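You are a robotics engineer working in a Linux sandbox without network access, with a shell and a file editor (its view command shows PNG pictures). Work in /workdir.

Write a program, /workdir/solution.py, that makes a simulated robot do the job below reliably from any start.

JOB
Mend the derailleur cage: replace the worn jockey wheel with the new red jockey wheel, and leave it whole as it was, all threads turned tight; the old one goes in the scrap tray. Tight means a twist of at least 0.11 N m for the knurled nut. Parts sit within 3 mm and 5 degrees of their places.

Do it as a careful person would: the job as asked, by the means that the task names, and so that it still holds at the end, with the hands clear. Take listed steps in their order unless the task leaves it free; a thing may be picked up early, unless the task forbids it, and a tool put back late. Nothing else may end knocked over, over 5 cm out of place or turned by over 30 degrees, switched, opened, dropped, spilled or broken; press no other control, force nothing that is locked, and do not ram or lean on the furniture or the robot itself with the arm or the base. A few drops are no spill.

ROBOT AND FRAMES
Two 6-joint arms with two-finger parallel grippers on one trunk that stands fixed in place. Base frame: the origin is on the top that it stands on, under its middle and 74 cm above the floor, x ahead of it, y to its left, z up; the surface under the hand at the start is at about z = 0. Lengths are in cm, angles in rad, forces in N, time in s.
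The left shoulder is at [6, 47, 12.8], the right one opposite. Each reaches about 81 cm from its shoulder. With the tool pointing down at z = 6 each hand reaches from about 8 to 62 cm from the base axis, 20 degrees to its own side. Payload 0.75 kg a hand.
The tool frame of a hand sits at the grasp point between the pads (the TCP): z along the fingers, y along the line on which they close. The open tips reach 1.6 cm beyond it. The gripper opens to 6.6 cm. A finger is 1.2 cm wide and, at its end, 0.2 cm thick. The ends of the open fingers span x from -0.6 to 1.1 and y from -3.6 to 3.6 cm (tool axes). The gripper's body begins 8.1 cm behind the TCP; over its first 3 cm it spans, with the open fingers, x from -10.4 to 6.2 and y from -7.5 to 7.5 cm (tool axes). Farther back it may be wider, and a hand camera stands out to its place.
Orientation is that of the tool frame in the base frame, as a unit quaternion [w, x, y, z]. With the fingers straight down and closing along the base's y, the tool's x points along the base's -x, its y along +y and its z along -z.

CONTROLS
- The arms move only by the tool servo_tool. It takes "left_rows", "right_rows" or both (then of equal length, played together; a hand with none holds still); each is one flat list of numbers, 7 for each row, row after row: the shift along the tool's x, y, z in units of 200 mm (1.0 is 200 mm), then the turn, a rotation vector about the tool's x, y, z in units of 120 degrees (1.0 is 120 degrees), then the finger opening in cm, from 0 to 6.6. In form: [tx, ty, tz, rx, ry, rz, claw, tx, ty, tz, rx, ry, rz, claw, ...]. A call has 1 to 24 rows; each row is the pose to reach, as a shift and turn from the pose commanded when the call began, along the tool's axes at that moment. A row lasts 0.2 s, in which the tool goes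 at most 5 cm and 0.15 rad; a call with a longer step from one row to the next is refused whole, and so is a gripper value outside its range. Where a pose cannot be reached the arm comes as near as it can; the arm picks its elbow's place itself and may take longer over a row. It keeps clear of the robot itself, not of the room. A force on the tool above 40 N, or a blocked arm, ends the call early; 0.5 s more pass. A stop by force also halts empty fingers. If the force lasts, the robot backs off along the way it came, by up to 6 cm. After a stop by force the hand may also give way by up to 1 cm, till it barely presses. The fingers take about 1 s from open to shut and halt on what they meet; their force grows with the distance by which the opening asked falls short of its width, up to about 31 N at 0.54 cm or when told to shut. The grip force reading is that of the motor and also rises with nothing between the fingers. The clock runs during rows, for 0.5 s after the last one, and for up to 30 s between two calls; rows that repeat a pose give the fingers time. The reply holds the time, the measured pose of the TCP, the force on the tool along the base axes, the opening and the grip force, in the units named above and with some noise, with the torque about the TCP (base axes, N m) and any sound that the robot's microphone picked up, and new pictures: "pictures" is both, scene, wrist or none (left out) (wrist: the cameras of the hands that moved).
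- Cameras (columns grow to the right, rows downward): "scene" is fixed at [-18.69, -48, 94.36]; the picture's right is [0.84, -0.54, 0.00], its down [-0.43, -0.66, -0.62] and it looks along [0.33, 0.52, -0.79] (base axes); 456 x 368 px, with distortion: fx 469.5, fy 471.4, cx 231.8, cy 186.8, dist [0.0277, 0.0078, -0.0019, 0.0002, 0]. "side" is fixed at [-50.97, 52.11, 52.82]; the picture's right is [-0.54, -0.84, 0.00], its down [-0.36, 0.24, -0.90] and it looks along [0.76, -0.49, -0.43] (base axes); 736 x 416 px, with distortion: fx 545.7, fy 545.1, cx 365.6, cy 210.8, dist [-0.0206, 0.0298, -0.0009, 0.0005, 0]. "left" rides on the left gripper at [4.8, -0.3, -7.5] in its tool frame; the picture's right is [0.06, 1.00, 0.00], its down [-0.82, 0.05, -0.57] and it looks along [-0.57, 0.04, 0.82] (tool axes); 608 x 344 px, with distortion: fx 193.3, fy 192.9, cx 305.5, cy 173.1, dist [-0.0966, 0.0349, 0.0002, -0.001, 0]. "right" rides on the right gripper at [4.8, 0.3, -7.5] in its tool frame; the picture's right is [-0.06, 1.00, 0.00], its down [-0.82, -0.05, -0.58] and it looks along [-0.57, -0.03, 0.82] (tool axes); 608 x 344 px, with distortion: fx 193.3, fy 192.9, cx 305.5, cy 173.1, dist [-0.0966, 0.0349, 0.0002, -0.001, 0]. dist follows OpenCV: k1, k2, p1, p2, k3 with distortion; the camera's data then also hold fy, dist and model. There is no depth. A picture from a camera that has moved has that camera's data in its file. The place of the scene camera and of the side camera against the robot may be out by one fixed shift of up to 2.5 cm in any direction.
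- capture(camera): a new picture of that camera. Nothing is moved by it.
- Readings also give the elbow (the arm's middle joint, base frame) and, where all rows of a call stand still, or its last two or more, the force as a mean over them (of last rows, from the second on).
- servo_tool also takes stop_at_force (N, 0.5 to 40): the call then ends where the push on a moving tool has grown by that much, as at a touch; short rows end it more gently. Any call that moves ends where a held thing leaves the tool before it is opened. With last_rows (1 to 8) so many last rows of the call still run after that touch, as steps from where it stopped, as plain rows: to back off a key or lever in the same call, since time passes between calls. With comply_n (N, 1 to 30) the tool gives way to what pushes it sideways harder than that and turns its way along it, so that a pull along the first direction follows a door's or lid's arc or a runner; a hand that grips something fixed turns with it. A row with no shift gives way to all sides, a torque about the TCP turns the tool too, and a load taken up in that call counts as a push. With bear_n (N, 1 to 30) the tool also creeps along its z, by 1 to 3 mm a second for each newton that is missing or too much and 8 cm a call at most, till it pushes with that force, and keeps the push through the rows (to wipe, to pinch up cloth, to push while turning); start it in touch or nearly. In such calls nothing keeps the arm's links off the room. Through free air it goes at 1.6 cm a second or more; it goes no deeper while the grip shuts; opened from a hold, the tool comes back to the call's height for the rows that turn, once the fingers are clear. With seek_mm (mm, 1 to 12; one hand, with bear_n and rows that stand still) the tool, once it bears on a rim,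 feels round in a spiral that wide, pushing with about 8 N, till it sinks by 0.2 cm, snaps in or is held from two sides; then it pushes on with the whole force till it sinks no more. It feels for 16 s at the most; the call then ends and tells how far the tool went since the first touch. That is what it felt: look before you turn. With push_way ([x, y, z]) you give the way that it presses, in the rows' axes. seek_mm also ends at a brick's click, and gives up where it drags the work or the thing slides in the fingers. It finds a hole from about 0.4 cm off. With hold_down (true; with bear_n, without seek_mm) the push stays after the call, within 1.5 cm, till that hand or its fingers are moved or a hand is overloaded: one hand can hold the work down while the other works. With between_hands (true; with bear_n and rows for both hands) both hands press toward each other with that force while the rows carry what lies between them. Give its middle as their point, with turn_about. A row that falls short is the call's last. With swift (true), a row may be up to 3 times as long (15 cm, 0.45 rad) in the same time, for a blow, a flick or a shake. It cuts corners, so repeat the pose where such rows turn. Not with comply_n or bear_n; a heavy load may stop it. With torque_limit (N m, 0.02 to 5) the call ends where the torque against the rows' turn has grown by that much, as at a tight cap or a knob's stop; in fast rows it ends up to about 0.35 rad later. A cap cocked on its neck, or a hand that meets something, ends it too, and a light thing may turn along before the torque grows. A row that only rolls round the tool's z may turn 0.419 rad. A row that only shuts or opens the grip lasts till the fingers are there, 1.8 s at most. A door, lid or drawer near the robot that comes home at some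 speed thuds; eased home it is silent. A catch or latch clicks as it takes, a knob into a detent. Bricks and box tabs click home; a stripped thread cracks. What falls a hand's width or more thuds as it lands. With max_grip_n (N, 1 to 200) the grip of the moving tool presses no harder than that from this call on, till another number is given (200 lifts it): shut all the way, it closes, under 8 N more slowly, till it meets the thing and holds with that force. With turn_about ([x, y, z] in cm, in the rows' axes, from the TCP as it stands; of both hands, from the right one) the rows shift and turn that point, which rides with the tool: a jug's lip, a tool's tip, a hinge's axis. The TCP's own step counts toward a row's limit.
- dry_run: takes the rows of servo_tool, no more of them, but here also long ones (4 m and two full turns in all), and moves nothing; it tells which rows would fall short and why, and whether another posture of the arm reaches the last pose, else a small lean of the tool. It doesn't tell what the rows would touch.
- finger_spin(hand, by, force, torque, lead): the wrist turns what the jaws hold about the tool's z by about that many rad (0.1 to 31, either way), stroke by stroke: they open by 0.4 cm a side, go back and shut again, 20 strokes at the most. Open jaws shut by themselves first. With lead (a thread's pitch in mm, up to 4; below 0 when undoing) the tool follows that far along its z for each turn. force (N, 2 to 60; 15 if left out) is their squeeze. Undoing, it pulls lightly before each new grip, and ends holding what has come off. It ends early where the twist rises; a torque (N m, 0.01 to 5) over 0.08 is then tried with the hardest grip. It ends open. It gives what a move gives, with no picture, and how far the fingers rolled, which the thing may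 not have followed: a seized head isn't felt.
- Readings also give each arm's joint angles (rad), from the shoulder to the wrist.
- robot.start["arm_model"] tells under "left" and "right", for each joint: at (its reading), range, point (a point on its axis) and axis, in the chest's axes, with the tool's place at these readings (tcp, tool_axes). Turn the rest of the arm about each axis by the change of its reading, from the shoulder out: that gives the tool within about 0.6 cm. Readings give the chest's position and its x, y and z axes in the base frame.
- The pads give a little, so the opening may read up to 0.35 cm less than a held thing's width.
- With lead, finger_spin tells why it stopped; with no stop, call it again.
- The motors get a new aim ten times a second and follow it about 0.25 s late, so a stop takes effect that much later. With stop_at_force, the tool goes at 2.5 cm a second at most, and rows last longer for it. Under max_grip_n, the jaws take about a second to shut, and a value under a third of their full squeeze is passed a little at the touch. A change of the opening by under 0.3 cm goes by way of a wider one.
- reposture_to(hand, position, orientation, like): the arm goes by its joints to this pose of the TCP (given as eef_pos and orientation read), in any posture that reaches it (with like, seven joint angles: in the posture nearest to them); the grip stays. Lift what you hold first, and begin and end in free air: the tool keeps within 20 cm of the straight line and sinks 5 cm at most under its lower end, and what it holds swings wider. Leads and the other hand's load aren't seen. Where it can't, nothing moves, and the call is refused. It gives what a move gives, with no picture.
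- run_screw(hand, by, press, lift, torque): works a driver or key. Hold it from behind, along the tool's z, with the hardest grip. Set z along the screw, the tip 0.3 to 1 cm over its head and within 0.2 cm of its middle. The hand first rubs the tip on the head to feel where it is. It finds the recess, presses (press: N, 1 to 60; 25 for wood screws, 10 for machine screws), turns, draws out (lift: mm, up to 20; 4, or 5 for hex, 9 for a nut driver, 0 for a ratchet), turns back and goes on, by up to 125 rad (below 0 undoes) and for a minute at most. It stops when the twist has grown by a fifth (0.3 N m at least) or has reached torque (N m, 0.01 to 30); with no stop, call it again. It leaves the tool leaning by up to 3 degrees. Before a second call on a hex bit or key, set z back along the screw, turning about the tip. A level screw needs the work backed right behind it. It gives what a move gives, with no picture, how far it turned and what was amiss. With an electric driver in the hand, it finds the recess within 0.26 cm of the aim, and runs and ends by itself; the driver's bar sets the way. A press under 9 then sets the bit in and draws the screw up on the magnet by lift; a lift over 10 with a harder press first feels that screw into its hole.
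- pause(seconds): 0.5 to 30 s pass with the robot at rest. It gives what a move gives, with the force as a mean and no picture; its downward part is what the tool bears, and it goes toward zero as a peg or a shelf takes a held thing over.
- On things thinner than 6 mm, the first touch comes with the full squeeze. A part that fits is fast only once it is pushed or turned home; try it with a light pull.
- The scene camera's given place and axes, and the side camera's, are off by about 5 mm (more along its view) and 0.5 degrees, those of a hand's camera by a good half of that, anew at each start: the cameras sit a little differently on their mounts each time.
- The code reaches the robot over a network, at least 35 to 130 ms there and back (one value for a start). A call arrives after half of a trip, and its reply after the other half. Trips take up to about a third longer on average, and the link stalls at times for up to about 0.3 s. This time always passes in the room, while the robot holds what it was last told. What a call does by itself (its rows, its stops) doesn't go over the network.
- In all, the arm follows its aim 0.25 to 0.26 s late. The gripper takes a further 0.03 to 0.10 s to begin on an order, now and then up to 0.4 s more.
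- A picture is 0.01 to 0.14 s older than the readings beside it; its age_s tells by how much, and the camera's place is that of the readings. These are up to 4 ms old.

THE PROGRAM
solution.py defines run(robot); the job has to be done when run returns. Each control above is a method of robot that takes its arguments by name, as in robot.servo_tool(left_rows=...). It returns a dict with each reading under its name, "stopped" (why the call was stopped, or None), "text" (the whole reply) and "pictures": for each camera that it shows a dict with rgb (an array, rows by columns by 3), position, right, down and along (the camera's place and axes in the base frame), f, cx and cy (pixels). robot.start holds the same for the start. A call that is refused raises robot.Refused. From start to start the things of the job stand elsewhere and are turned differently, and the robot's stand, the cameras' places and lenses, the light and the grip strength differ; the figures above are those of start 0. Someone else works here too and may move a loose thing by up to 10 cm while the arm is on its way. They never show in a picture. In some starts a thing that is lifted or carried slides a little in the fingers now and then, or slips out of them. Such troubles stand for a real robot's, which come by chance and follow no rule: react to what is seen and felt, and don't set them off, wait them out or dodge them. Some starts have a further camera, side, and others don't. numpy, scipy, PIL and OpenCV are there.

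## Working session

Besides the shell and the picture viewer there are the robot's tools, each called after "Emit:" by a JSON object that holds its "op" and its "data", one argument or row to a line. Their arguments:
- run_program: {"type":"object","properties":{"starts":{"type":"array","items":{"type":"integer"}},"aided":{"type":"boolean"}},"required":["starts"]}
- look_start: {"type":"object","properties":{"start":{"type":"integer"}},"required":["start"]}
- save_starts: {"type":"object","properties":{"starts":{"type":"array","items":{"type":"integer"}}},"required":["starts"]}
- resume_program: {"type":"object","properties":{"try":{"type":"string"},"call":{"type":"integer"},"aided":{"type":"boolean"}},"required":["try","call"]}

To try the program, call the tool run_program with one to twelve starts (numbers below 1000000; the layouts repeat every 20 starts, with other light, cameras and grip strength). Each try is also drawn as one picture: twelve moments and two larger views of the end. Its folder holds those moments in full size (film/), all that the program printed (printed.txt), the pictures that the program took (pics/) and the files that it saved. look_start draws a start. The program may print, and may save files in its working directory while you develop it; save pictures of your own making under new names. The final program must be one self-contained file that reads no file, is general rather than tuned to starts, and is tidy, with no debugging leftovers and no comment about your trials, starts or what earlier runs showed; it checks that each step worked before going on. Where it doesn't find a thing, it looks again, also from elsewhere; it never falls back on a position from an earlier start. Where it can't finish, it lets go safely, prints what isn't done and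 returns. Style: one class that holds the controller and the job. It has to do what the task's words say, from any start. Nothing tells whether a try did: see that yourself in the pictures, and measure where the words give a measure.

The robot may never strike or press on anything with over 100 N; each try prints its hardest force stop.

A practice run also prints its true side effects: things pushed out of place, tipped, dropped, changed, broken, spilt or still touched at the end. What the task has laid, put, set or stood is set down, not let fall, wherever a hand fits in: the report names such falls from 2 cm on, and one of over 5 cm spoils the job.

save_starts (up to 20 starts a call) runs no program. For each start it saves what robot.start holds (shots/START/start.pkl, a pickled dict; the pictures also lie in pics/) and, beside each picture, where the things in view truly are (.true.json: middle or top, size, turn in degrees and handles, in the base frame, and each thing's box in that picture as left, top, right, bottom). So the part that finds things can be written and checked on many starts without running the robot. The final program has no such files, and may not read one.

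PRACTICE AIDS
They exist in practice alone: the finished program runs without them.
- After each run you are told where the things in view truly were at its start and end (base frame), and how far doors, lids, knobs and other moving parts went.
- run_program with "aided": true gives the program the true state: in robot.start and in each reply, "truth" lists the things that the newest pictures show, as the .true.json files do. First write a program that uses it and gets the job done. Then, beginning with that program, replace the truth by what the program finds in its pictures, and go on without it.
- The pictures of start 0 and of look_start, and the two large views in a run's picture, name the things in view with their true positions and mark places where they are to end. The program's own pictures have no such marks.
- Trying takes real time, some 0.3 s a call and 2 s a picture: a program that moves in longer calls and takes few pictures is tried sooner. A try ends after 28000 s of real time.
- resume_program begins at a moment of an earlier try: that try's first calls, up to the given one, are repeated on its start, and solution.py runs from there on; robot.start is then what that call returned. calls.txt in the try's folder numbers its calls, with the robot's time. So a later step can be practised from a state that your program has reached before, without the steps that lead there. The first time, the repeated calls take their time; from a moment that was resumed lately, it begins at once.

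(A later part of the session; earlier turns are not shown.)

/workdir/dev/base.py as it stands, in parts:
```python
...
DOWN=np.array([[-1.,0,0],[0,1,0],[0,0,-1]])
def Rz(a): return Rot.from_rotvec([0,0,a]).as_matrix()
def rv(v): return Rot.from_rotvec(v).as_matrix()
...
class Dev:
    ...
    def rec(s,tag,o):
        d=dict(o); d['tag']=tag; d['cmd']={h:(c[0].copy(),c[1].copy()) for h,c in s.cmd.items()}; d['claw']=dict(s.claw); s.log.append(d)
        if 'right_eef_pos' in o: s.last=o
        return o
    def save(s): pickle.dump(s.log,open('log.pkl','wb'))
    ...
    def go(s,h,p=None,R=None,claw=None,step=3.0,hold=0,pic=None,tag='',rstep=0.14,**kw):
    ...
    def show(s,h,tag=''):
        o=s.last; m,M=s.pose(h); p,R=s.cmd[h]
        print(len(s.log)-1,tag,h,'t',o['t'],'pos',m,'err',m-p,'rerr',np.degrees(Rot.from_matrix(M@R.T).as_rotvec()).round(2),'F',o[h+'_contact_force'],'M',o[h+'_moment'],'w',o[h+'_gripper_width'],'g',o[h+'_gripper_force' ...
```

View /workdir/v/fright.png

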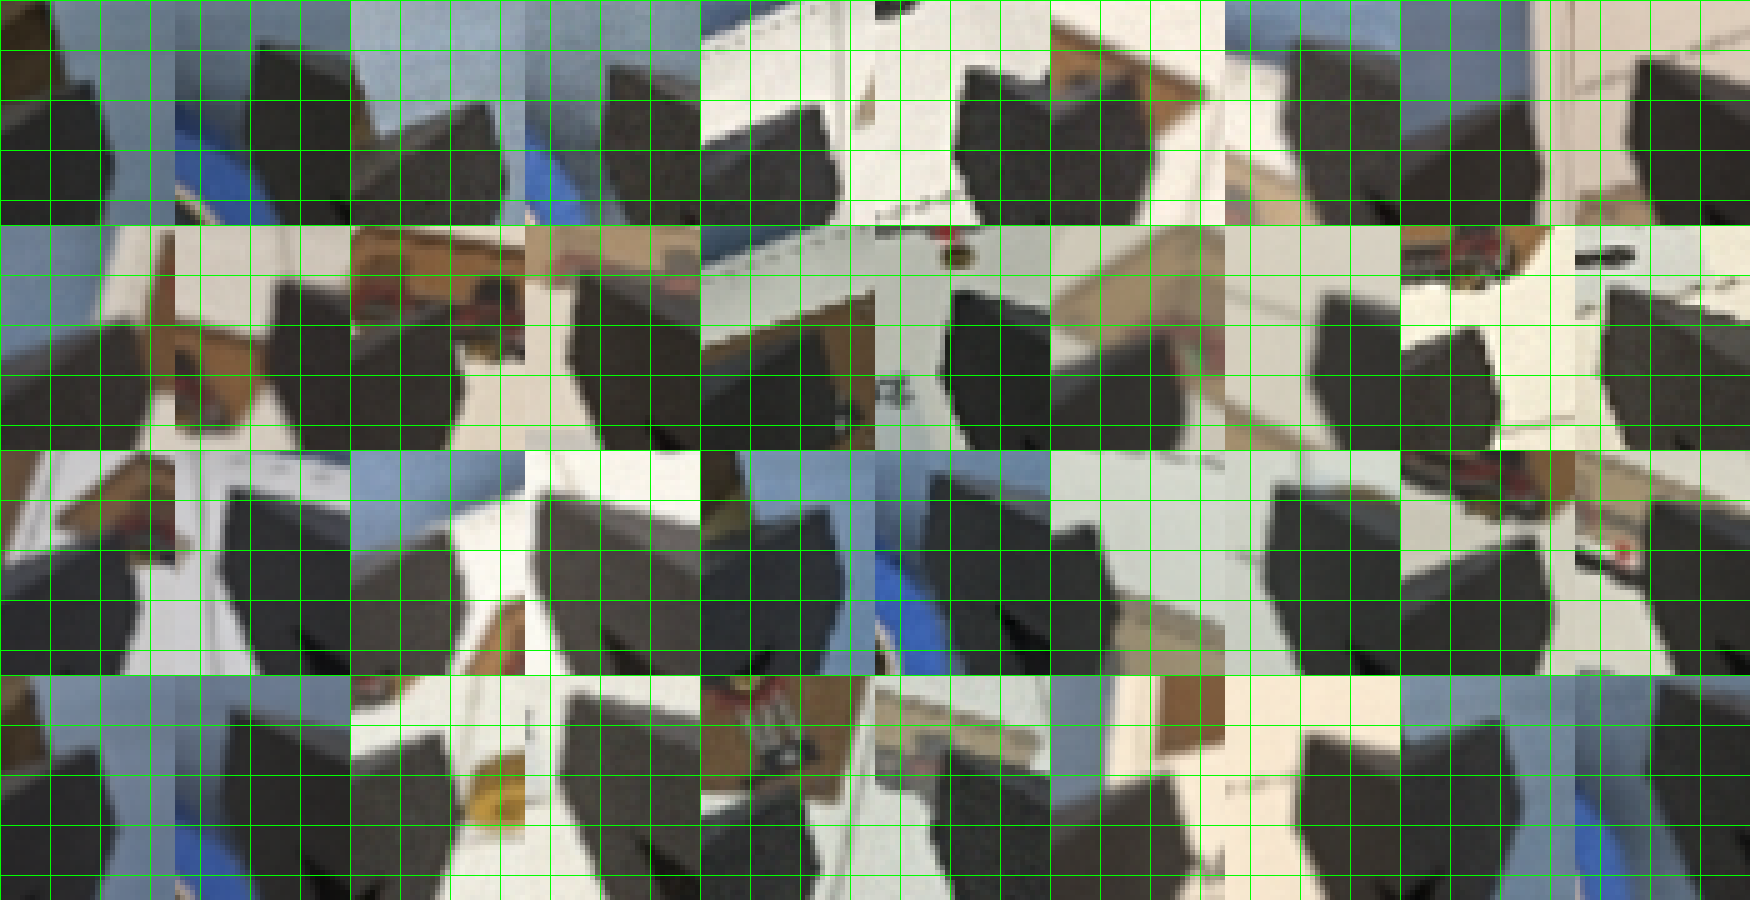

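View /workdir/v/r.png

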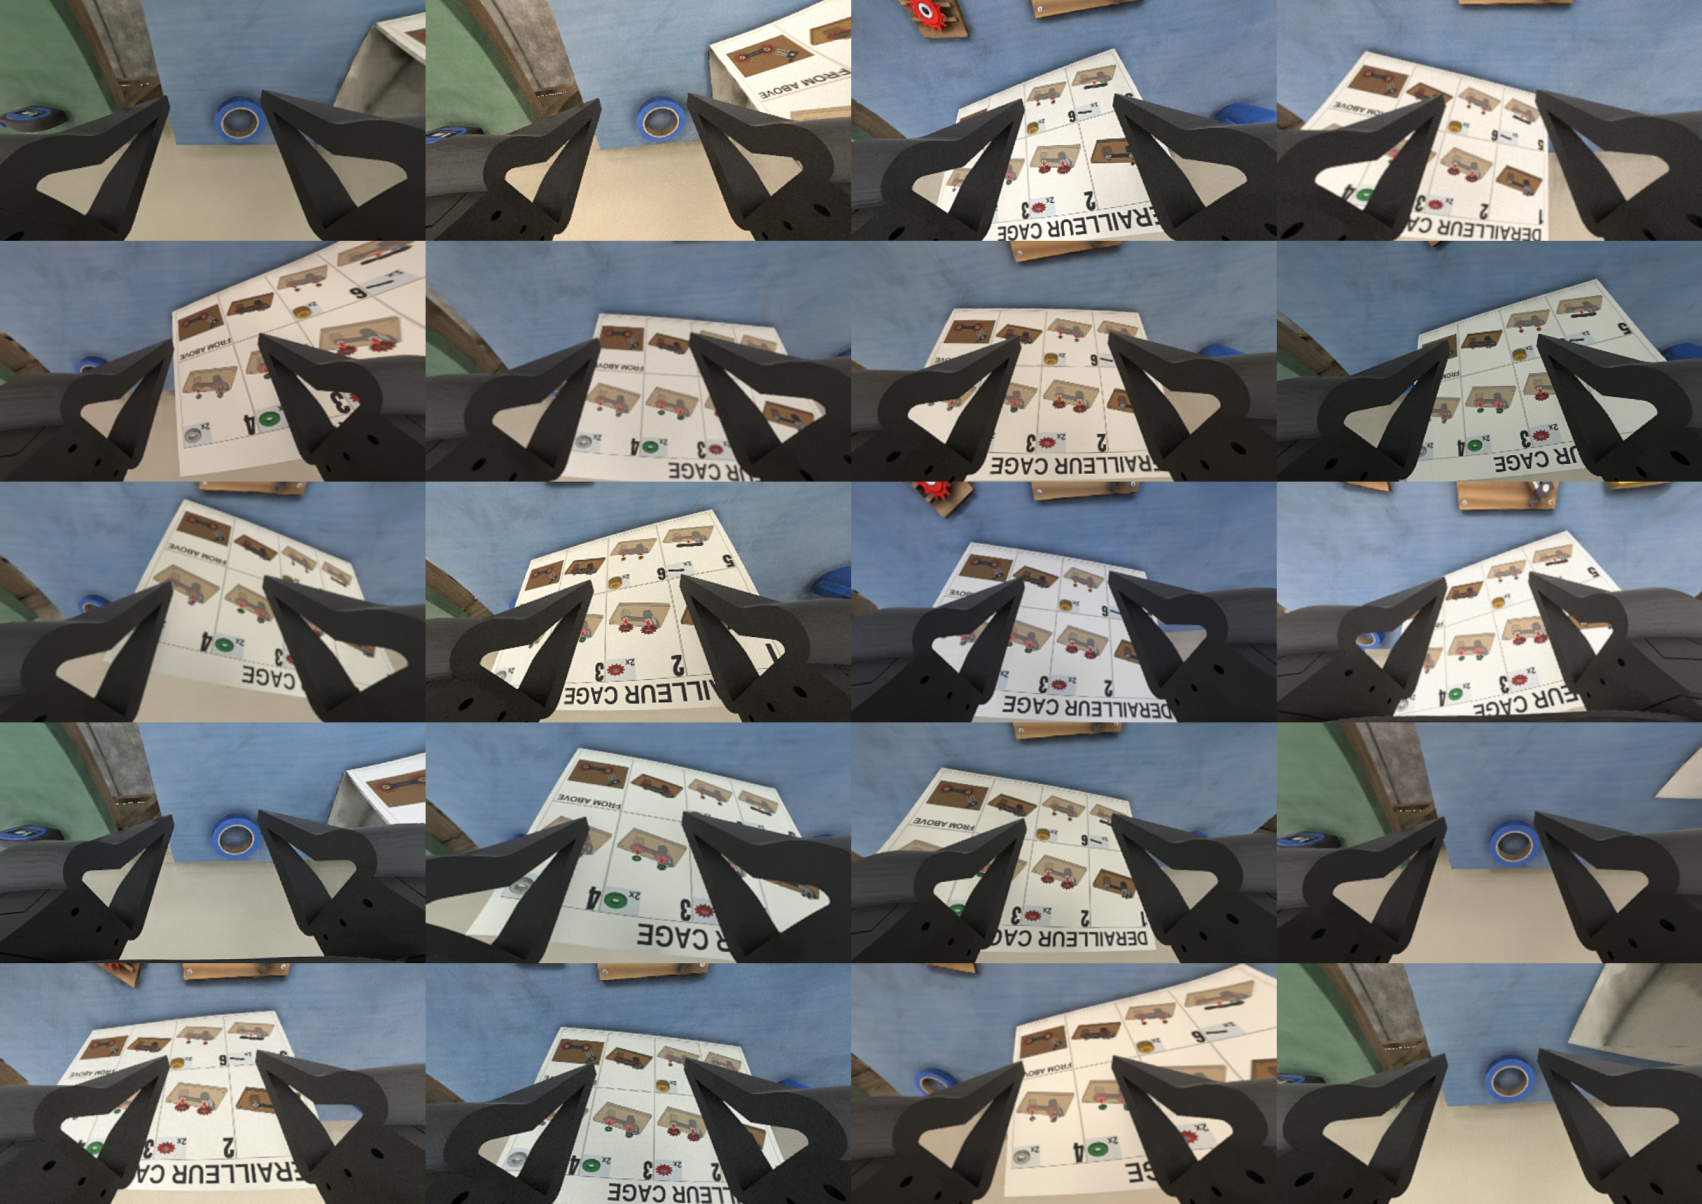

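```bash
cd /workdir; cat > dev/e2.py <<'E'
def run(robot):
    d=Dev(robot)
    try:
        y0=[t for t in robot.start['truth'] if t['name']=='cage plate'][0]['centre'][1]
        Y=lambda a,tx=0,ty=0: rv(np.radians([tx,ty,0]))@Rz(np.radians(a))@DOWN
        for h,sg in (('right',1),('left',-1)):
            p=d.cmd[h][0]
            d.go(h,[20,p[1],max(p[2],26)],DOWN)
            d.go(h,[16,y0-sg*18,18],Y(0))
            for c in (6.6,5,3.5,2,0.8): d.go(h,claw=c,hold=2,pic='wrist',tag='fing')
            d.go(h,[15,y0-sg*2,18],Y(-30*sg),claw=6.6)
            for a in (-30,0,30,60,90,120,60,0): d.go(h,[15,y0-sg*2,13],Y(sg*a),hold=2,pic='wrist',tag='roll')
            if h=='right':
                for p,R in [([12,-4.2,11.5],Y(0)),([12,4.2,11.5],Y(0)),([12,4.2,11.5],Y(90)),([12,0,15],Y(90)),([12,-4.2,11.5],Y(90)),([16,-10,11.5],Y(90,10,0)),([16,-20,8],Y(90)),([20,-26,8],Y(90)),([8,-26,8],Y(90)),([16,-18,8],Y(0)),([16,-16,14],Y(45,0,10)),([20,0,14],Y(0,-8,-8)),([16,-4,20],Y(0))]:
                    d.go(h,np.array(p)+[0,y0,0],R,hold=2,pic='wrist',tag='pose')
                p=np.array([13,y0-4.2,12.5]); d.go(h,p,Y(0),hold=2,pic='wrist',tag='step')
                for k in range(6): d.rec('pause',robot.pause(seconds=1.0)); d.show(h,'pause')
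                for ax in range(3):
                    for k,st in enumerate([1]*6+[-1]*10+[1]*4):
                        p=p+np.eye(3)[ax]*0.2*st; d.go(h,p,tag='step%d%+d'%(ax,st),pic='wrist' if k in(5,15) else None)
            else:
                for p,R in [([12,-4.2,11.5],Y(0)),([12,-4.2,11.5],Y(-90)),([12,28,11.5],Y(-90)),([12,28,11.5],Y(0))]:
                    d.go(h,np.array(p)+[0,y0,0],R,hold=2,pic='wrist',tag='pose')
            d.go(h,[18,-sg*30,20],Y(0))
    finally:
        d.save()
E
cat dev/base.py dev/e2.py > solution.py
```

```text
(no output)
```

Emit:
{"op": "run_program", "data": {
  "starts": [0,4,5,7,11,13],
  "aided": true
}}

```text
start 0: the program ran to its end; ended at 156 s after 118 calls; force stops 0; side effects: none; picture: runs/003_start0/film.png
truly, at the start (base frame, cm): red jockey wheel middle [12.0, 4.2, 5.4], turned -90.0 degrees; bearing seal middle [12.0, 4.2, 6.0], turned -90.0 degrees; red jockey wheel middle [10.4, -23.2, 2.2], turned -62.0 degrees; bearing seal middle [12.0, -4.2, 6.0], turned -90.0 degrees; cage plate middle [12.0, 0.0, 7.3], turned -90.0 degrees; knurled nut middle [12.0, 4.2, 7.7], turned -90.0 degrees; knurled nut middle [12.0, -4.2, 7.7], turned -90.0 degrees; worn jockey wheel middle [12.0, -4.2, 5.4], turned -90.0 degrees; scrap tray top [12.0, 28.0, 0.4], turned -90.0 degrees; oil can middle [49.8, 43.0, 9.3], turned -104.0 degrees; masking tape middle [52.2, -43.0, 1.3], turned -76.0 degrees; scrap tray middle [12.0, 28.0, 1.5], turned -90.0 degrees; leaflet middle [43.2, -1.1, 13.3], turned -88.0 degrees; wheel rest middle [10.4, -23.2, 0.9], turned -62.0 degrees
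truly, at the end (base frame, cm): red jockey wheel middle [12.0, 4.2, 5.4], turned -90.0 degrees; bearing seal middle [12.0, 4.2, 6.0], turned -90.0 degrees; dust cover middle [12.0, 4.2, 6.4], turned -90.0 degrees; red jockey wheel middle [10.4, -23.2, 2.2], turned -62.0 degrees; bearing seal middle [12.0, -4.2, 6.0], turned -90.0 degrees; cage plate middle [12.0, 0.0, 7.3], turned -90.0 degrees; knurled nut middle [12.0, 4.2, 7.7], turned -90.0 degrees; knurled nut middle [12.0, -4.2, 7.7], turned -90.0 degrees; worn jockey wheel middle [12.0, -4.2, 5.4], turned -90.0 degrees; scrap tray top [12.0, 28.0, 0.4], turned -90.0 degrees; scrap tray middle [12.0, 28.0, 1.5], turned -90.0 degrees; wheel rest middle [10.4, -23.2, 0.9], turned -62.0 degrees; oil can middle [49.8, 43.0, 9.3], turned -104.0 degrees; leaflet middle [43.2, -1.1, 13.3], turned -88.0 degrees; masking tape middle [52.2, -43.0, 1.3], turned -76.0 degrees
pos [16.12 18.29 17.72] err [ 0.12  0.29 -0.28] rerr [ 0.92 -0.46  0.  ] F [-0.4, 2.5, -1.3] M [0.05, -0.02, 0.0] w 3.49 g 0.0
103 fing left t 123.8 pos [16.14 18.26 17.68] err [ 0.14  0.26 -0.32] rerr [ 1.03 -0.46  0.  ] F [1.3, 3.0, -2.0] M [-0.07, -0.01, -0.05] w 1.99 g 0.1
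104 fing left t 125.2 pos [16.12 18.24 17.69] err [ 0.12  0.24 -0.31] rerr [ 0.92 -0.46  0.  ] F [0.0, 0.3, -1.8] M [0.01, 0.0, 0.0] w 0.79 g 0.0
105  left t 127.1 pos [15.3   2.43 17.41] err [ 0.3   0.43 -0.59] rerr [ 1.01 -0.68 -0.2 ] F [0.1, 4.7, -1.2] M [0.0, -0.01, -0.02] w 6.6 g 0.2
106 roll left t 128.5 pos [15.36  1.92 12.99] err [ 0.36 -0.08 -0.01] rerr [ 0.1  -0.8  -0.09] F [-0.3, -1.0, 2.1] M [0.04, -0.03, -0.02] w 6.6 g 0.1
107 roll left t 130.3 pos [15.35  2.09 12.65] err [ 0.35  0.09 -0.35] rerr [ 0.57 -0.8   0.46] F [-0.7, 2.3, -0.1] M [-0.01, -0.01, 0.03] w 6.6 g 0.0
108 roll left t 132.1 pos [15.32  2.2  12.64] err [ 0.32  0.2  -0.36] rerr [ 0.88 -0.71  0.45] F [0.3, 2.0, -1.2] M [-0.02, -0.01, 0.05] w 6.6 g 0.1
109 roll left t 133.8 pos [15.36  2.11 12.63] err [ 0.36  0.11 -0.37] rerr [ 0.66 -0.91  0.51] F [-1.2, 1.5, 0.5] M [0.0, 0.02, 0.04] w 6.6 g 0.0
110 roll left t 135.7 pos [15.36  2.13 12.62] err [ 0.36  0.13 -0.38] rerr [ 0.73 -0.89  0.65] F [0.1, -0.9, 0.0] M [0.05, -0.01, 0.05] w 6.6 g 0.0
111 roll left t 137.4 pos [15.32  2.15 12.61] err [ 0.32  0.15 -0.39] rerr [ 0.71 -0.78  0.26] F [-0.5, 0.6, 0.3] M [-0.01, -0.03, 0.07] w 6.6 g 0.0
112 roll left t 140.0 pos [15.32  2.18 12.57] err [ 0.32  0.18 -0.43] rerr [ 0.88 -0.77 -0.41] F [-0.4, 2.3, 0.0] M [0.03, -0.01, -0.02] w 6.6 g 0.1
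113 roll left t 142.6 pos [15.32  2.17 12.56] err [ 0.32  0.17 -0.44] rerr [ 1.03 -0.8  -0.23] F [-0.3, 0.3, 0.2] M [0.0, -0.01, -0.05] w 6.6 g 0.1
114 pose left t 144.2 pos [12.21 -3.74 10.84] err [ 0.21  0.46 -0.66] rerr [ 1.26 -0.92 -0.23] F [-0.4, 4.9, -0.4] M [-0.08, 0.04, -0.09] w 6.6 g 0.0
115 pose left t 147.6 pos [12.23 -4.02 10.85] err [ 0.23  0.18 -0.65] rerr [ 0.97 -0.81  0.16] F [-0.9, 2.3, -0.2] M [-0.04, -0.04, 0.01] w 6.6 g 0.1
116 pose left t 150.8 pos [12.26 28.11 11.42] err [ 0.26  0.11 -0.08] rerr [ 0.16 -0.81 -0.  ] F [-0.3, -2.6, 0.2] M [-0.03, -0.06, 0.0] w 6.6 g 0.0
117 pose left t 154.1 pos [12.29 28.19 11.39] err [ 0.29  0.19 -0.11] rerr [ 0.46 -0.92 -0.46] F [0.8, 0.3, 0.3] M [-0.04, -0.04, -0.06] w 6.6 g 0.0
118  left t 155.5 pos [17.93 30.18 19.56] err [-0.07  0.18 -0.44] rerr [ 0.92 -0.46  0.  ] F [-1.2, 0.7, -1.4] M [-0.04, 0.01, 0.07] w 6.6 g 0.0

start 4: the program ran to its end; ended at 153 s after 118 calls; force stops 0; side effects: none; picture: runs/003_start4/film.png
truly, at the start (base frame, cm): red jockey wheel middle [12.0, 4.2, 5.4], turned -90.0 degrees; bearing seal middle [12.0, 4.2, 6.0], turned -90.0 degrees; dust cover middle [12.0, 4.2, 6.4], turned -90.0 degrees; red jockey wheel middle [11.8, -26.6, 2.2], turned -85.0 degrees; bearing seal middle [12.0, -4.2, 6.0], turned -90.0 degrees; cage plate middle [12.0, 0.0, 7.3], turned -90.0 degrees; knurled nut middle [12.0, 4.2, 7.7], turned -90.0 degrees; knurled nut middle [12.0, -4.2, 7.7], turned -90.0 degrees; worn jockey wheel middle [12.0, -4.2, 5.4], turned -90.0 degrees; scrap tray top [12.0, 28.0, 0.4], turned -90.0 degrees; leaflet middle [38.7, 7.0, 13.3], turned -72.0 degrees; oil can middle [49.8, 43.1, 9.3], turned -104.0 degrees; scrap tray middle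 [12.0, 28.0, 1.5], turned -90.0 degrees; wheel rest middle [11.8, -26.6, 0.9], turned -85.0 degrees
truly, at the end (base frame, cm): red jockey wheel middle [12.0, 4.2, 5.4], turned -90.0 degrees; bearing seal middle [12.0, 4.2, 6.0], turned -90.0 degrees; dust cover middle [12.0, 4.2, 6.4], turned -90.0 degrees; red jockey wheel middle [11.8, -26.6, 2.2], turned -85.0 degrees; bearing seal middle [12.0, -4.2, 6.0], turned -90.0 degrees; cage plate middle [12.0, 0.0, 7.3], turned -90.0 degrees; knurled nut middle [12.0, 4.2, 7.7], turned -90.0 degrees; knurled nut middle [12.0, -4.2, 7.7], turned -90.0 degrees; worn jockey wheel middle [12.0, -4.2, 5.4], turned -90.0 degrees; scrap tray top [12.0, 28.0, 0.4], turned -90.0 degrees; scrap tray middle [12.0, 28.0, 1.5], turned -90.0 degrees; wheel rest middle [11.8, -26.6, 0.9], turned -85.0 degrees; leaflet middle [38.7, 7.0, 13.3], turned -72.0 degrees; oil can middle [49.8, 43.1, 9.3], turned -104.0 degrees; masking tape middle [52.2, -43.0, 1.3], turned -76.0 degrees
0.3 pos [16.11 18.34 17.84] err [ 0.11  0.34 -0.16] rerr [ 0.57 -0.57 -0.11] F [-0.7, 1.6, 0.0] M [0.09, -0.01, 0.0] w 3.5 g 0.1
103 fing left t 121.7 pos [16.11 18.3  17.85] err [ 0.11  0.3  -0.15] rerr [ 0.46 -0.46 -0.11] F [-0.8, 1.3, -0.5] M [0.04, 0.0, -0.06] w 1.99 g 0.1
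104 fing left t 123.1 pos [16.09 18.28 17.85] err [ 0.09  0.28 -0.15] rerr [ 0.46 -0.46 -0.11] F [-0.4, 1.1, 0.7] M [0.06, 0.0, -0.04] w 0.8 g 0.0
105  left t 124.8 pos [15.32  2.34 17.54] err [ 0.32  0.34 -0.46] rerr [ 0.79 -0.74 -0.2 ] F [0.0, 3.4, -0.8] M [0.0, -0.02, -0.02] w 6.57 g 0.1
106 roll left t 126.2 pos [15.36  2.09 13.02] err [0.36 0.09 0.02] rerr [ 0.21 -0.77 -0.09] F [0.5, -0.8, 1.5] M [0.02, 0.01, -0.03] w 6.57 g 0.2
107 roll left t 128.0 pos [15.41  2.08 12.94] err [ 0.41  0.08 -0.06] rerr [ 0.23 -1.03  0.69] F [1.1, -1.3, 1.1] M [0.0, 0.03, 0.02] w 6.57 g 0.1
108 roll left t 129.8 pos [15.41  2.16 12.78] err [ 0.41  0.16 -0.22] rerr [ 0.6  -0.87  0.45] F [0.3, 1.9, 0.3] M [0.02, 0.0, 0.04] w 6.57 g 0.0
109 roll left t 131.6 pos [15.41  2.07 12.72] err [ 0.41  0.07 -0.28] rerr [ 0.25 -0.94  0.67] F [0.9, -1.4, 1.6] M [0.04, 0.0, 0.01] w 6.57 g 0.2
110 roll left t 133.3 pos [15.35  2.11 12.7 ] err [ 0.35  0.11 -0.3 ] rerr [ 0.41 -0.89  0.65] F [0.6, -0.7, 1.2] M [0.04, 0.05, 0.02] w 6.57 g 0.1
111 roll left t 135.1 pos [15.31  2.25 12.65] err [ 0.31  0.25 -0.35] rerr [ 0.97 -0.76  0.41] F [-0.3, 3.4, -0.4] M [-0.06, -0.01, 0.03] w 6.57 g 0.0
112 roll left t 137.7 pos [15.28  2.2  12.65] err [ 0.28  0.2  -0.35] rerr [ 0.84 -0.62 -0.16] F [-0.9, 2.4, -0.7] M [-0.05, 0.04, -0.01] w 6.57 g 0.1
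113 roll left t 140.3 pos [15.29  2.16 12.64] err [ 0.29  0.16 -0.36] rerr [ 0.8  -0.69 -0.23] F [0.2, 0.2, 0.7] M [0.05, 0.02, -0.03] w 6.57 g 0.0
114 pose left t 141.8 pos [12.29 -3.97 11.  ] err [ 0.29  0.23 -0.5 ] rerr [ 1.03 -0.8   0.  ] F [-0.8, 3.7, -1.1] M [-0.04, 0.05, -0.03] w 6.57 g 0.0
115 pose left t 145.2 pos [12.39 -4.04 10.96] err [ 0.39  0.16 -0.54] rerr [ 0.89 -1.05  0.32] F [-0.7, 1.4, -1.2] M [0.03, 0.04, 0.06] w 6.57 g 0.0
116 pose left t 148.4 pos [12.28 27.91 11.42] err [ 0.28 -0.09 -0.08] rerr [ 0.41 -0.89 -0.16] F [0.3, -2.2, 0.4] M [-0.03, -0.04, 0.01] w 6.57 g 0.0
117 pose left t 151.8 pos [12.28 28.   11.4 ] err [ 0.28  0.   -0.1 ] rerr [ 0.34 -1.03 -0.34] F [0.5, -1.3, 0.3] M [0.07, 0.01, -0.06] w 6.57 g 0.0
118  left t 153.2 pos [17.89 30.22 19.57] err [-0.11  0.22 -0.43] rerr [ 0.69 -0.46 -0.23] F [-0.9, 0.3, -1.4] M [-0.04, -0.04, 0.04] w 6.57 g 0.1

start 5: the program ran to its end; ended at 154 s after 118 calls; force stops 0; side effects: none; picture: runs/003_start5/film.png
truly, at the start (base frame, cm): red jockey wheel middle [12.0, -0.8, 5.4], turned -90.0 degrees; bearing seal middle [12.0, -0.8, 6.0], turned -90.0 degrees; red jockey wheel middle [5.5, -17.8, 2.2], turned -53.0 degrees; bearing seal middle [12.0, -9.2, 6.0], turned -90.0 degrees; cage plate middle [12.0, -5.0, 7.3], turned -90.0 degrees; knurled nut middle [12.0, -0.8, 7.7], turned -90.0 degrees; knurled nut middle [12.0, -9.2, 7.7], turned -90.0 degrees; worn jockey wheel middle [12.0, -9.2, 5.4], turned -90.0 degrees; scrap tray top [12.0, 23.0, 0.4], turned -90.0 degrees; leaflet middle [45.4, -9.9, 13.3], turned -99.0 degrees; wheel rest middle [5.5, -17.8, 0.9], turned -53.0 degrees; scrap tray middle [12.0, 23.0, 1.5], turned -90.0 degrees; oil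 can middle [49.8, 38.0, 9.3], turned -104.0 degrees; masking tape middle [52.2, -48.0, 1.3], turned -76.0 degrees
truly, at the end (base frame, cm): red jockey wheel middle [12.0, -0.8, 5.4], turned -90.0 degrees; bearing seal middle [12.0, -0.8, 6.0], turned -90.0 degrees; dust cover middle [12.0, -0.8, 6.4], turned -90.0 degrees; red jockey wheel middle [5.5, -17.8, 2.2], turned -53.0 degrees; bearing seal middle [12.0, -9.2, 6.0], turned -90.0 degrees; cage plate middle [12.0, -5.0, 7.3], turned -90.0 degrees; knurled nut middle [12.0, -0.8, 7.7], turned -90.0 degrees; knurled nut middle [12.0, -9.2, 7.7], turned -90.0 degrees; worn jockey wheel middle [12.0, -9.2, 5.4], turned -90.0 degrees; scrap tray top [12.0, 23.0, 0.4], turned -90.0 degrees; scrap tray middle [12.0, 23.0, 1.5], turned -90.0 degrees; wheel rest middle [5.5, -17.8, 0.9], turned -53.0 degrees; oil can middle [49.8, 38.0, 9.3], turned -104.0 degrees; leaflet middle [45.4, -9.9, 13.3], turned -99.0 degrees; masking tape middle [52.2, -48.0, 1.3], turned -76.0 degrees
 left t 120.7 pos [16.29 13.05 17.89] err [ 0.29  0.05 -0.11] rerr [ 0.11 -0.34  0.34] F [1.3, -3.2, 0.0] M [0.01, -0.03, 0.01] w 3.51 g 0.1
103 fing left t 122.3 pos [16.29 13.19 17.9 ] err [ 0.29  0.19 -0.1 ] rerr [ 0.46 -0.34  0.34] F [-0.1, -0.1, 0.2] M [-0.06, 0.02, -0.03] w 2.01 g 0.0
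104 fing left t 123.7 pos [16.2  13.13 17.91] err [ 0.2   0.13 -0.09] rerr [ 0.46 -0.57  0.23] F [0.2, -1.8, -0.8] M [-0.06, -0.05, -0.03] w 0.81 g 0.2
105  left t 125.5 pos [15.28 -2.69 17.89] err [ 0.28  0.31 -0.11] rerr [ 0.29 -0.63 -0.09] F [0.3, 4.0, -0.8] M [-0.02, 0.06, -0.02] w 6.6 g 0.1
106 roll left t 126.9 pos [15.35 -2.97 13.06] err [0.35 0.03 0.06] rerr [ 0.07 -0.69  0.02] F [0.2, -2.7, 1.0] M [0.04, 0.03, -0.05] w 6.6 g 0.0
107 roll left t 128.7 pos [15.32 -2.83 12.97] err [ 0.32  0.17 -0.03] rerr [ 0.34 -0.69  0.57] F [-0.6, 3.8, -0.2] M [0.01, 0.0, 0.03] w 6.6 g 0.1
108 roll left t 130.5 pos [15.32 -2.85 13.02] err [0.32 0.15 0.02] rerr [ 0.29 -0.67  0.45] F [-1.2, 4.6, -0.9] M [-0.05, -0.04, 0.06] w 6.6 g 0.0
109 roll left t 132.3 pos [15.32 -3.   13.02] err [0.32 0.   0.02] rerr [-0.15 -0.71  0.92] F [0.2, -0.4, 0.6] M [0.03, 0.03, 0.03] w 6.6 g 0.0
110 roll left t 134.1 pos [15.31 -2.94 13.  ] err [0.31 0.06 0.  ] rerr [ 0.32 -0.65  0.97] F [0.5, 0.4, -0.1] M [0.03, 0.0, 0.0] w 6.6 g 0.1
111 roll left t 135.9 pos [15.27 -2.95 12.99] err [ 0.27  0.05 -0.01] rerr [ 0.3  -0.75  0.51] F [0.4, 2.2, 0.1] M [-0.02, -0.06, 0.03] w 6.6 g 0.0
112 roll left t 138.5 pos [15.19 -2.89 12.93] err [ 0.19  0.11 -0.07] rerr [ 0.48 -0.54 -0.1 ] F [-1.2, 3.0, 0.1] M [-0.03, 0.03, -0.04] w 6.6 g 0.2
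113 roll left t 141.1 pos [15.24 -3.04 12.98] err [ 0.24 -0.04 -0.02] rerr [ 0.11 -0.69  0.23] F [0.4, -1.2, 1.4] M [0.04, 0.04, -0.06] w 6.6 g 0.1
114 pose left t 142.7 pos [12.45 -9.22 11.73] err [ 0.45 -0.02  0.23] rerr [ 0.23 -0.8   0.23] F [-0.5, 4.1, 0.1] M [0.03, 0.03, -0.05] w 6.6 g 0.0
115 pose left t 146.2 pos [12.45 -9.27 11.35] err [ 0.45 -0.07 -0.15] rerr [ 0.24 -0.89  0.65] F [1.0, -3.7, 0.6] M [-0.01, 0.01, 0.06] w 6.6 g 0.1
116 pose left t 149.4 pos [11.78 22.73 11.42] err [-0.22 -0.27 -0.08] rerr [-0.32 -0.65 -0.  ] F [-0.1, -2.9, 0.7] M [-0.04, -0.02, -0.02] w 6.6 g 0.1
117 pose left t 152.8 pos [12.01 22.99 11.5 ] err [ 0.01 -0.01  0.  ] rerr [-0.23 -0.57 -0.34] F [0.5, 0.5, -0.1] M [-0.03, -0.03, -0.01] w 6.6 g 0.0
118  left t 154.3 pos [17.78 30.3  19.62] err [-0.22  0.3  -0.38] rerr [0.   0.   0.11] F [-0.7, -1.0, -2.5] M [-0.03, -0.02, 0.01] w 6.6 g 0.0

start 7: the program ran to its end; ended at 152 s after 118 calls; force stops 0; side effects: none; picture: runs/003_start7/film.png
truly, at the start (base frame, cm): red jockey wheel middle [12.0, -0.8, 5.4], turned -90.0 degrees; bearing seal middle [12.0, -0.8, 6.0], turned -90.0 degrees; red jockey wheel middle [16.5, -24.2, 2.2], turned -67.0 degrees; bearing seal middle [12.0, -9.2, 6.0], turned -90.0 degrees; cage plate middle [12.0, -5.0, 7.3], turned -90.0 degrees; knurled nut middle [12.0, -0.8, 7.7], turned -90.0 degrees; knurled nut middle [12.0, -9.2, 7.7], turned -90.0 degrees; worn jockey wheel middle [12.0, -9.2, 5.4], turned -90.0 degrees; scrap tray top [12.0, 23.0, 0.4], turned -90.0 degrees; leaflet middle [42.8, -12.8, 13.3], turned -76.0 degrees; wheel rest middle [16.5, -24.2, 0.9], turned -67.0 degrees; scrap tray middle [12.0, 23.0, 1.5], turned -90.0 degrees; oil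 can middle [49.8, 38.0, 9.3], turned -104.0 degrees; masking tape middle [52.2, -48.0, 1.3], turned -76.0 degrees
truly, at the end (base frame, cm): red jockey wheel middle [12.0, -0.8, 5.4], turned -90.0 degrees; bearing seal middle [12.0, -0.8, 6.0], turned -90.0 degrees; dust cover middle [12.0, -0.8, 6.4], turned -90.0 degrees; red jockey wheel middle [16.5, -24.2, 2.2], turned -67.0 degrees; bearing seal middle [12.0, -9.2, 6.0], turned -90.0 degrees; cage plate middle [12.0, -5.0, 7.3], turned -90.0 degrees; knurled nut middle [12.0, -0.8, 7.7], turned -90.0 degrees; knurled nut middle [12.0, -9.2, 7.7], turned -90.0 degrees; worn jockey wheel middle [12.0, -9.2, 5.4], turned -90.0 degrees; scrap tray top [12.0, 23.0, 0.4], turned -90.0 degrees; wheel rest middle [16.5, -24.2, 0.9], turned -67.0 degrees; scrap tray middle [12.0, 23.0, 1.5], turned -90.0 degrees; leaflet middle [42.8, -12.8, 13.3], turned -76.0 degrees; oil can middle [49.8, 38.0, 9.3], turned -104.0 degrees; masking tape middle [52.2, -48.0, 1.3], turned -76.0 degrees
.03 12.8  18.2 ] err [ 0.03 -0.2   0.2 ] rerr [-0.46 -0.57  0.  ] F [-0.2, 0.4, 0.8] M [-0.01, -0.03, -0.06] w 3.51 g 0.2
103 fing left t 120.2 pos [16.01 12.84 18.19] err [ 0.01 -0.16  0.19] rerr [-0.34 -0.46  0.  ] F [-0.4, 1.1, -0.3] M [-0.02, -0.01, -0.02] w 2.0 g 0.1
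104 fing left t 121.6 pos [16.02 12.77 18.16] err [ 0.02 -0.23  0.16] rerr [-0.46 -0.57  0.  ] F [-0.1, -2.1, 0.8] M [0.07, -0.01, -0.05] w 0.81 g 0.1
105  left t 123.4 pos [15.08 -2.9  18.02] err [0.08 0.1  0.02] rerr [ 0.45 -0.35 -0.2 ] F [-0.5, 4.4, -2.0] M [0.02, 0.02, -0.05] w 6.59 g 0.0
106 roll left t 124.7 pos [15.13 -3.24 13.39] err [ 0.13 -0.24  0.39] rerr [-0.1  -0.5  -0.09] F [1.1, -1.2, 1.7] M [0.04, 0.04, -0.03] w 6.59 g 0.0
107 roll left t 126.5 pos [15.1  -3.12 12.92] err [ 0.1  -0.12 -0.08] rerr [ 0.23 -0.34  0.34] F [0.5, -1.0, 1.1] M [0.0, 0.02, 0.04] w 6.59 g 0.1
108 roll left t 128.3 pos [15.09 -3.05 12.79] err [ 0.09 -0.05 -0.21] rerr [ 0.38 -0.34  0.45] F [0.6, -0.3, 0.6] M [-0.01, -0.01, 0.04] w 6.59 g 0.1
109 roll left t 130.1 pos [15.09 -3.05 12.61] err [ 0.09 -0.05 -0.39] rerr [ 0.44 -0.39  0.41] F [1.4, -2.4, 0.6] M [0.05, -0.03, 0.04] w 6.59 g 0.2
110 roll left t 131.8 pos [15.08 -3.01 12.61] err [ 0.08 -0.01 -0.39] rerr [ 0.49 -0.32  0.08] F [-1.3, 0.8, 0.0] M [0.0, 0.01, 0.07] w 6.59 g 0.1
111 roll left t 133.6 pos [15.07 -3.02 12.62] err [ 0.07 -0.02 -0.38] rerr [ 0.43 -0.28  0.51] F [0.3, -2.4, 0.6] M [0.04, 0.04, 0.03] w 6.59 g 0.0
112 roll left t 136.2 pos [15.11 -2.93 12.57] err [ 0.11  0.07 -0.43] rerr [ 0.69 -0.4  -0.26] F [0.1, -0.2, -0.4] M [0.07, 0.06, -0.03] w 6.59 g 0.1
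113 roll left t 138.8 pos [15.15 -2.92 12.75] err [ 0.15  0.08 -0.25] rerr [ 0.69 -0.57 -0.23] F [0.4, 1.3, -0.2] M [-0.01, 0.03, -0.02] w 6.59 g 0.0
114 pose left t 140.3 pos [12.16 -9.32 11.44] err [ 0.16 -0.12 -0.06] rerr [ 0.46 -0.69 -0.23] F [-0.2, 6.7, -1.7] M [-0.04, 0.04, -0.03] w 6.59 g 0.0
115 pose left t 143.7 pos [12.2  -9.22 10.17] err [ 0.2  -0.02 -1.33] rerr [ 1.3  -0.65  0.32] F [1.1, -6.9, 0.2] M [0.0, 0.05, 0.0] w 6.59 g 0.1
116 pose left t 146.9 pos [11.84 22.64 11.33] err [-0.16 -0.36 -0.17] rerr [ 0.   -0.65 -0.16] F [-0.2, -4.1, 0.0] M [0.04, 0.01, 0.04] w 6.59 g 0.0
117 pose left t 150.3 pos [12.05 22.98 11.39] err [ 0.05 -0.02 -0.11] rerr [ 0.11 -0.46 -0.46] F [0.3, -1.7, -0.1] M [-0.05, -0.03, -0.03] w 6.59 g 0.0
118  left t 151.8 pos [17.67 29.89 19.55] err [-0.33 -0.11 -0.45] rerr [0.23 0.   0.  ] F [0.0, -1.3, -2.0] M [-0.05, -0.04, -0.03] w 6.59 g 0.1

start 11: the program ran to its end; ended at 152 s after 118 calls; force stops 0; side effects: none; picture: runs/003_start11/film.png
truly, at the start (base frame, cm): red jockey wheel middle [12.0, 4.2, 5.4], turned -90.0 degrees; bearing seal middle [12.0, 4.2, 6.0], turned -90.0 degrees; dust cover middle [12.0, 4.2, 6.4], turned -90.0 degrees; red jockey wheel middle [12.6, -25.2, 2.2], turned -98.0 degrees; bearing seal middle [12.0, -4.2, 6.0], turned -90.0 degrees; cage plate middle [12.0, 0.0, 7.3], turned -90.0 degrees; knurled nut middle [12.0, 4.2, 7.7], turned -90.0 degrees; knurled nut middle [12.0, -4.2, 7.7], turned -90.0 degrees; worn jockey wheel middle [12.0, -4.2, 5.4], turned -90.0 degrees; scrap tray top [12.0, 28.0, 0.4], turned -90.0 degrees; leaflet middle [40.4, -1.2, 13.3], turned -71.0 degrees; oil can middle [49.8, 43.0, 9.3], turned -104.0 degrees; wheel rest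 middle [12.6, -25.2, 0.9], turned -98.0 degrees; scrap tray middle [12.0, 28.0, 1.5], turned -90.0 degrees
truly, at the end (base frame, cm): red jockey wheel middle [12.0, 4.2, 5.4], turned -90.0 degrees; bearing seal middle [12.0, 4.2, 6.0], turned -90.0 degrees; dust cover middle [12.0, 4.2, 6.4], turned -90.0 degrees; red jockey wheel middle [12.6, -25.2, 2.2], turned -98.0 degrees; bearing seal middle [12.0, -4.2, 6.0], turned -90.0 degrees; cage plate middle [12.0, 0.0, 7.3], turned -90.0 degrees; knurled nut middle [12.0, 4.2, 7.7], turned -90.0 degrees; knurled nut middle [12.0, -4.2, 7.7], turned -90.0 degrees; worn jockey wheel middle [12.0, -4.2, 5.4], turned -90.0 degrees; scrap tray top [12.0, 28.0, 0.4], turned -90.0 degrees; scrap tray middle [12.0, 28.0, 1.5], turned -90.0 degrees; wheel rest middle [12.6, -25.2, 0.9], turned -98.0 degrees; oil can middle [49.8, 43.0, 9.3], turned -104.0 degrees; leaflet middle [40.4, -1.2, 13.3], turned -71.0 degrees; masking tape middle [52.2, -43.0, 1.3], turned -76.0 degrees
6.17 18.22 17.61] err [ 0.17  0.22 -0.39] rerr [ 0.69 -0.46  0.11] F [0.0, 2.4, -1.3] M [-0.06, -0.05, 0.0] w 3.51 g 0.1
103 fing left t 120.5 pos [16.22 18.24 17.6 ] err [ 0.22  0.24 -0.4 ] rerr [ 0.92 -0.69  0.11] F [-0.5, 2.4, -0.5] M [-0.01, -0.01, 0.0] w 2.0 g 0.1
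104 fing left t 121.9 pos [16.19 18.22 17.62] err [ 0.19  0.22 -0.38] rerr [ 0.8  -0.57  0.11] F [-0.8, 1.3, -1.1] M [-0.01, 0.0, 0.01] w 0.81 g 0.1
105  left t 123.6 pos [15.26  2.39 17.39] err [ 0.26  0.39 -0.61] rerr [ 1.15 -0.76 -0.34] F [-0.4, 3.8, -0.9] M [0.03, 0.04, -0.03] w 6.59 g 0.0
106 roll left t 125.0 pos [15.28  1.87 13.14] err [ 0.28 -0.13  0.14] rerr [ 0.24 -0.89 -0.09] F [-0.3, -0.1, 1.3] M [0.07, 0.0, -0.01] w 6.59 g 0.2
107 roll left t 126.8 pos [15.28  1.95 12.9 ] err [ 0.28 -0.05 -0.1 ] rerr [ 0.46 -0.92  0.46] F [0.0, -0.3, 0.7] M [-0.04, 0.0, 0.04] w 6.59 g 0.1
108 roll left t 128.5 pos [15.19  2.01 12.76] err [ 0.19  0.01 -0.24] rerr [ 0.55 -0.62  0.34] F [-1.0, -1.3, 1.2] M [0.01, 0.01, 0.04] w 6.59 g 0.1
109 roll left t 130.3 pos [15.25  2.03 12.74] err [ 0.25  0.03 -0.26] rerr [ 0.62 -0.76  0.25] F [-1.1, 0.1, 1.0] M [0.04, -0.02, 0.03] w 6.59 g 0.1
110 roll left t 132.0 pos [15.22  2.11 12.7 ] err [ 0.22  0.11 -0.3 ] rerr [ 0.73 -0.73  0.32] F [0.2, 0.6, 1.4] M [0.05, 0.0, 0.07] w 6.59 g 0.0
111 roll left t 133.8 pos [15.25  2.08 12.57] err [ 0.25  0.08 -0.43] rerr [ 0.77 -0.88  0.26] F [1.0, -1.0, 0.6] M [0.03, -0.01, 0.06] w 6.59 g 0.0
112 roll left t 136.4 pos [15.25  2.17 12.55] err [ 0.25  0.17 -0.45] rerr [ 0.88 -0.77 -0.41] F [-0.4, 0.2, 0.6] M [-0.04, -0.01, -0.01] w 6.59 g 0.0
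113 roll left t 138.9 pos [15.22  2.15 12.55] err [ 0.22  0.15 -0.45] rerr [ 0.92 -0.69 -0.46] F [0.3, 0.3, 0.9] M [0.09, -0.01, -0.02] w 6.59 g 0.0
114 pose left t 140.5 pos [12.41 -3.86 10.78] err [ 0.41  0.34 -0.72] rerr [ 1.15 -0.8  -0.23] F [0.2, 5.0, -0.9] M [-0.05, 0.03, -0.03] w 6.59 g 0.1
115 pose left t 143.9 pos [12.31 -3.94 10.88] err [ 0.31  0.26 -0.62] rerr [ 1.3  -0.81  0.65] F [-0.7, 2.9, -0.4] M [-0.05, -0.02, 0.06] w 6.59 g 0.0
116 pose left t 147.0 pos [12.16 27.96 11.41] err [ 0.16 -0.04 -0.09] rerr [ 0.49 -0.81  0.32] F [-0.1, -2.4, 1.0] M [-0.04, 0.0, 0.06] w 6.59 g 0.0
117 pose left t 150.4 pos [12.23 28.13 11.41] err [ 0.23  0.13 -0.09] rerr [ 0.46 -0.8  -0.46] F [0.1, 0.8, 0.7] M [-0.04, 0.04, 0.01] w 6.59 g 0.1
118  left t 151.8 pos [17.83 30.12 19.56] err [-0.17  0.12 -0.44] rerr [ 1.03 -0.23  0.11] F [-0.1, 0.4, -1.2] M [-0.02, -0.01, 0.08] w 6.59 g 0.2

start 13: the program ran to its end; ended at 157 s after 118 calls; force stops 0; side effects: none; picture: runs/003_start13/film.png
truly, at the start (base frame, cm): red jockey wheel middle [12.0, -0.8, 5.4], turned -90.0 degrees; bearing seal middle [12.0, -0.8, 6.0], turned -90.0 degrees; dust cover middle [12.0, -0.8, 6.4], turned -90.0 degrees; red jockey wheel middle [4.6, -27.4, 2.2], turned -97.0 degrees; bearing seal middle [12.0, -9.2, 6.0], turned -90.0 degrees; cage plate middle [12.0, -5.0, 7.3], turned -90.0 degrees; knurled nut middle [12.0, -0.8, 7.7], turned -90.0 degrees; knurled nut middle [12.0, -9.2, 7.7], turned -90.0 degrees; worn jockey wheel middle [12.0, -9.2, 5.4], turned -90.0 degrees; scrap tray top [12.0, 23.0, 0.4], turned -90.0 degrees; leaflet middle [40.0, -6.1, 13.3], turned -100.0 degrees; scrap tray middle [12.0, 23.0, 1.5], turned -90.0 degrees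; oil can middle [49.8, 38.1, 9.3], turned -104.0 degrees; wheel rest middle [4.6, -27.4, 0.9], turned -97.0 degrees
truly, at the end (base frame, cm): red jockey wheel middle [12.0, -0.8, 5.4], turned -90.0 degrees; bearing seal middle [12.0, -0.8, 6.0], turned -90.0 degrees; dust cover middle [12.0, -0.8, 6.4], turned -90.0 degrees; red jockey wheel middle [4.6, -27.4, 2.2], turned -97.0 degrees; bearing seal middle [12.0, -9.2, 6.0], turned -90.0 degrees; cage plate middle [12.0, -5.0, 7.3], turned -90.0 degrees; knurled nut middle [12.0, -0.8, 7.7], turned -90.0 degrees; knurled nut middle [12.0, -9.2, 7.7], turned -90.0 degrees; worn jockey wheel middle [12.0, -9.2, 5.4], turned -90.0 degrees; scrap tray top [12.0, 23.0, 0.4], turned -90.0 degrees; scrap tray middle [12.0, 23.0, 1.5], turned -90.0 degrees; wheel rest middle [4.6, -27.4, 0.9], turned -97.0 degrees; leaflet middle [40.0, -6.1, 13.3], turned -100.0 degrees; oil can middle [49.8, 38.1, 9.3], turned -104.0 degrees; masking tape middle [52.2, -48.0, 1.3], turned -76.0 degrees
t 122.7 pos [16.18 12.98 17.8 ] err [ 0.18 -0.02 -0.2 ] rerr [ 0.34 -0.34  0.23] F [0.6, -3.0, 0.6] M [0.03, 0.01, -0.03] w 3.5 g 0.2
103 fing left t 124.2 pos [16.22 13.   17.8 ] err [ 0.22  0.   -0.2 ] rerr [ 0.34 -0.46  0.34] F [1.5, -2.7, 0.4] M [-0.01, 0.03, -0.04] w 2.0 g 0.0
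104 fing left t 125.6 pos [16.24 13.03 17.81] err [ 0.24  0.03 -0.19] rerr [ 0.34 -0.57  0.23] F [1.4, -2.2, 0.0] M [0.02, 0.0, 0.05] w 0.81 g 0.1
105  left t 127.4 pos [15.32 -2.69 17.87] err [ 0.32  0.31 -0.13] rerr [ 0.15 -0.55 -0.45] F [-0.3, 5.2, -1.2] M [0.0, 0.01, -0.05] w 6.6 g 0.0
106 roll left t 128.8 pos [15.38 -3.11 13.23] err [ 0.38 -0.11  0.23] rerr [-0.43 -0.59 -0.2 ] F [1.1, -1.3, 2.2] M [0.02, 0.0, -0.04] w 6.6 g 0.1
107 roll left t 130.6 pos [15.25 -3.01 13.1 ] err [ 0.25 -0.01  0.1 ] rerr [ 0.   -0.46  0.46] F [-0.4, 1.3, 0.3] M [-0.04, -0.01, 0.03] w 6.6 g 0.0
108 roll left t 132.5 pos [15.24 -3.01 13.07] err [ 0.24 -0.01  0.07] rerr [ 0.1  -0.5   0.45] F [-0.1, 1.3, 0.6] M [-0.04, -0.03, 0.06] w 6.6 g 0.2
109 roll left t 134.3 pos [15.25 -3.   13.05] err [0.25 0.   0.05] rerr [ 0.07 -0.57  0.41] F [-0.6, 1.8, 0.6] M [-0.04, -0.04, 0.06] w 6.6 g 0.0
110 roll left t 136.1 pos [15.27 -2.94 13.01] err [0.27 0.06 0.01] rerr [ 0.32 -0.65  0.65] F [0.0, 2.2, -0.3] M [-0.03, -0.06, 0.04] w 6.6 g 0.1
111 roll left t 137.9 pos [15.31 -3.   12.89] err [ 0.31  0.   -0.11] rerr [ 0.15 -0.71  0.51] F [0.2, 0.0, 0.6] M [0.06, -0.01, 0.06] w 6.6 g 0.0
112 roll left t 140.6 pos [15.3  -3.   12.87] err [ 0.3   0.   -0.13] rerr [ 0.17 -0.63 -0.1 ] F [0.7, 0.4, 0.2] M [-0.02, -0.02, -0.05] w 6.6 g 0.1
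113 roll left t 143.2 pos [15.28 -2.96 12.86] err [ 0.28  0.04 -0.14] rerr [ 0.34 -0.69 -0.23] F [-0.6, 0.1, 0.0] M [-0.03, -0.03, -0.04] w 6.6 g 0.0
114 pose left t 144.8 pos [12.3  -9.14 11.45] err [ 0.3   0.06 -0.05] rerr [ 0.34 -0.69 -0.23] F [-0.6, 7.5, -1.2] M [-0.03, 0.01, -0.04] w 6.6 g 0.0
115 pose left t 148.2 pos [12.27 -9.16 11.12] err [ 0.27  0.04 -0.38] rerr [ 0.57 -0.57  0.49] F [-1.0, 3.8, -1.1] M [-0.03, -0.01, 0.05] w 6.6 g 0.1
116 pose left t 151.5 pos [12.02 22.83 11.47] err [ 0.02 -0.17 -0.03] rerr [-0.08 -0.57 -0.  ] F [0.2, -1.9, 0.0] M [-0.03, -0.01, 0.0] w 6.6 g 0.0
117 pose left t 154.9 pos [12.06 22.93 11.44] err [ 0.06 -0.07 -0.06] rerr [-0.11 -0.69 -0.69] F [0.0, -0.2, -0.1] M [0.01, -0.01, -0.04] w 6.6 g 0.1
118  left t 156.5 pos [17.85 30.05 19.45] err [-0.15  0.05 -0.55] rerr [ 0.34 -0.11  0.  ] F [0.1, 0.4, -2.1] M [-0.03, -0.03, 0.04] w 6.6 g 0.1
```

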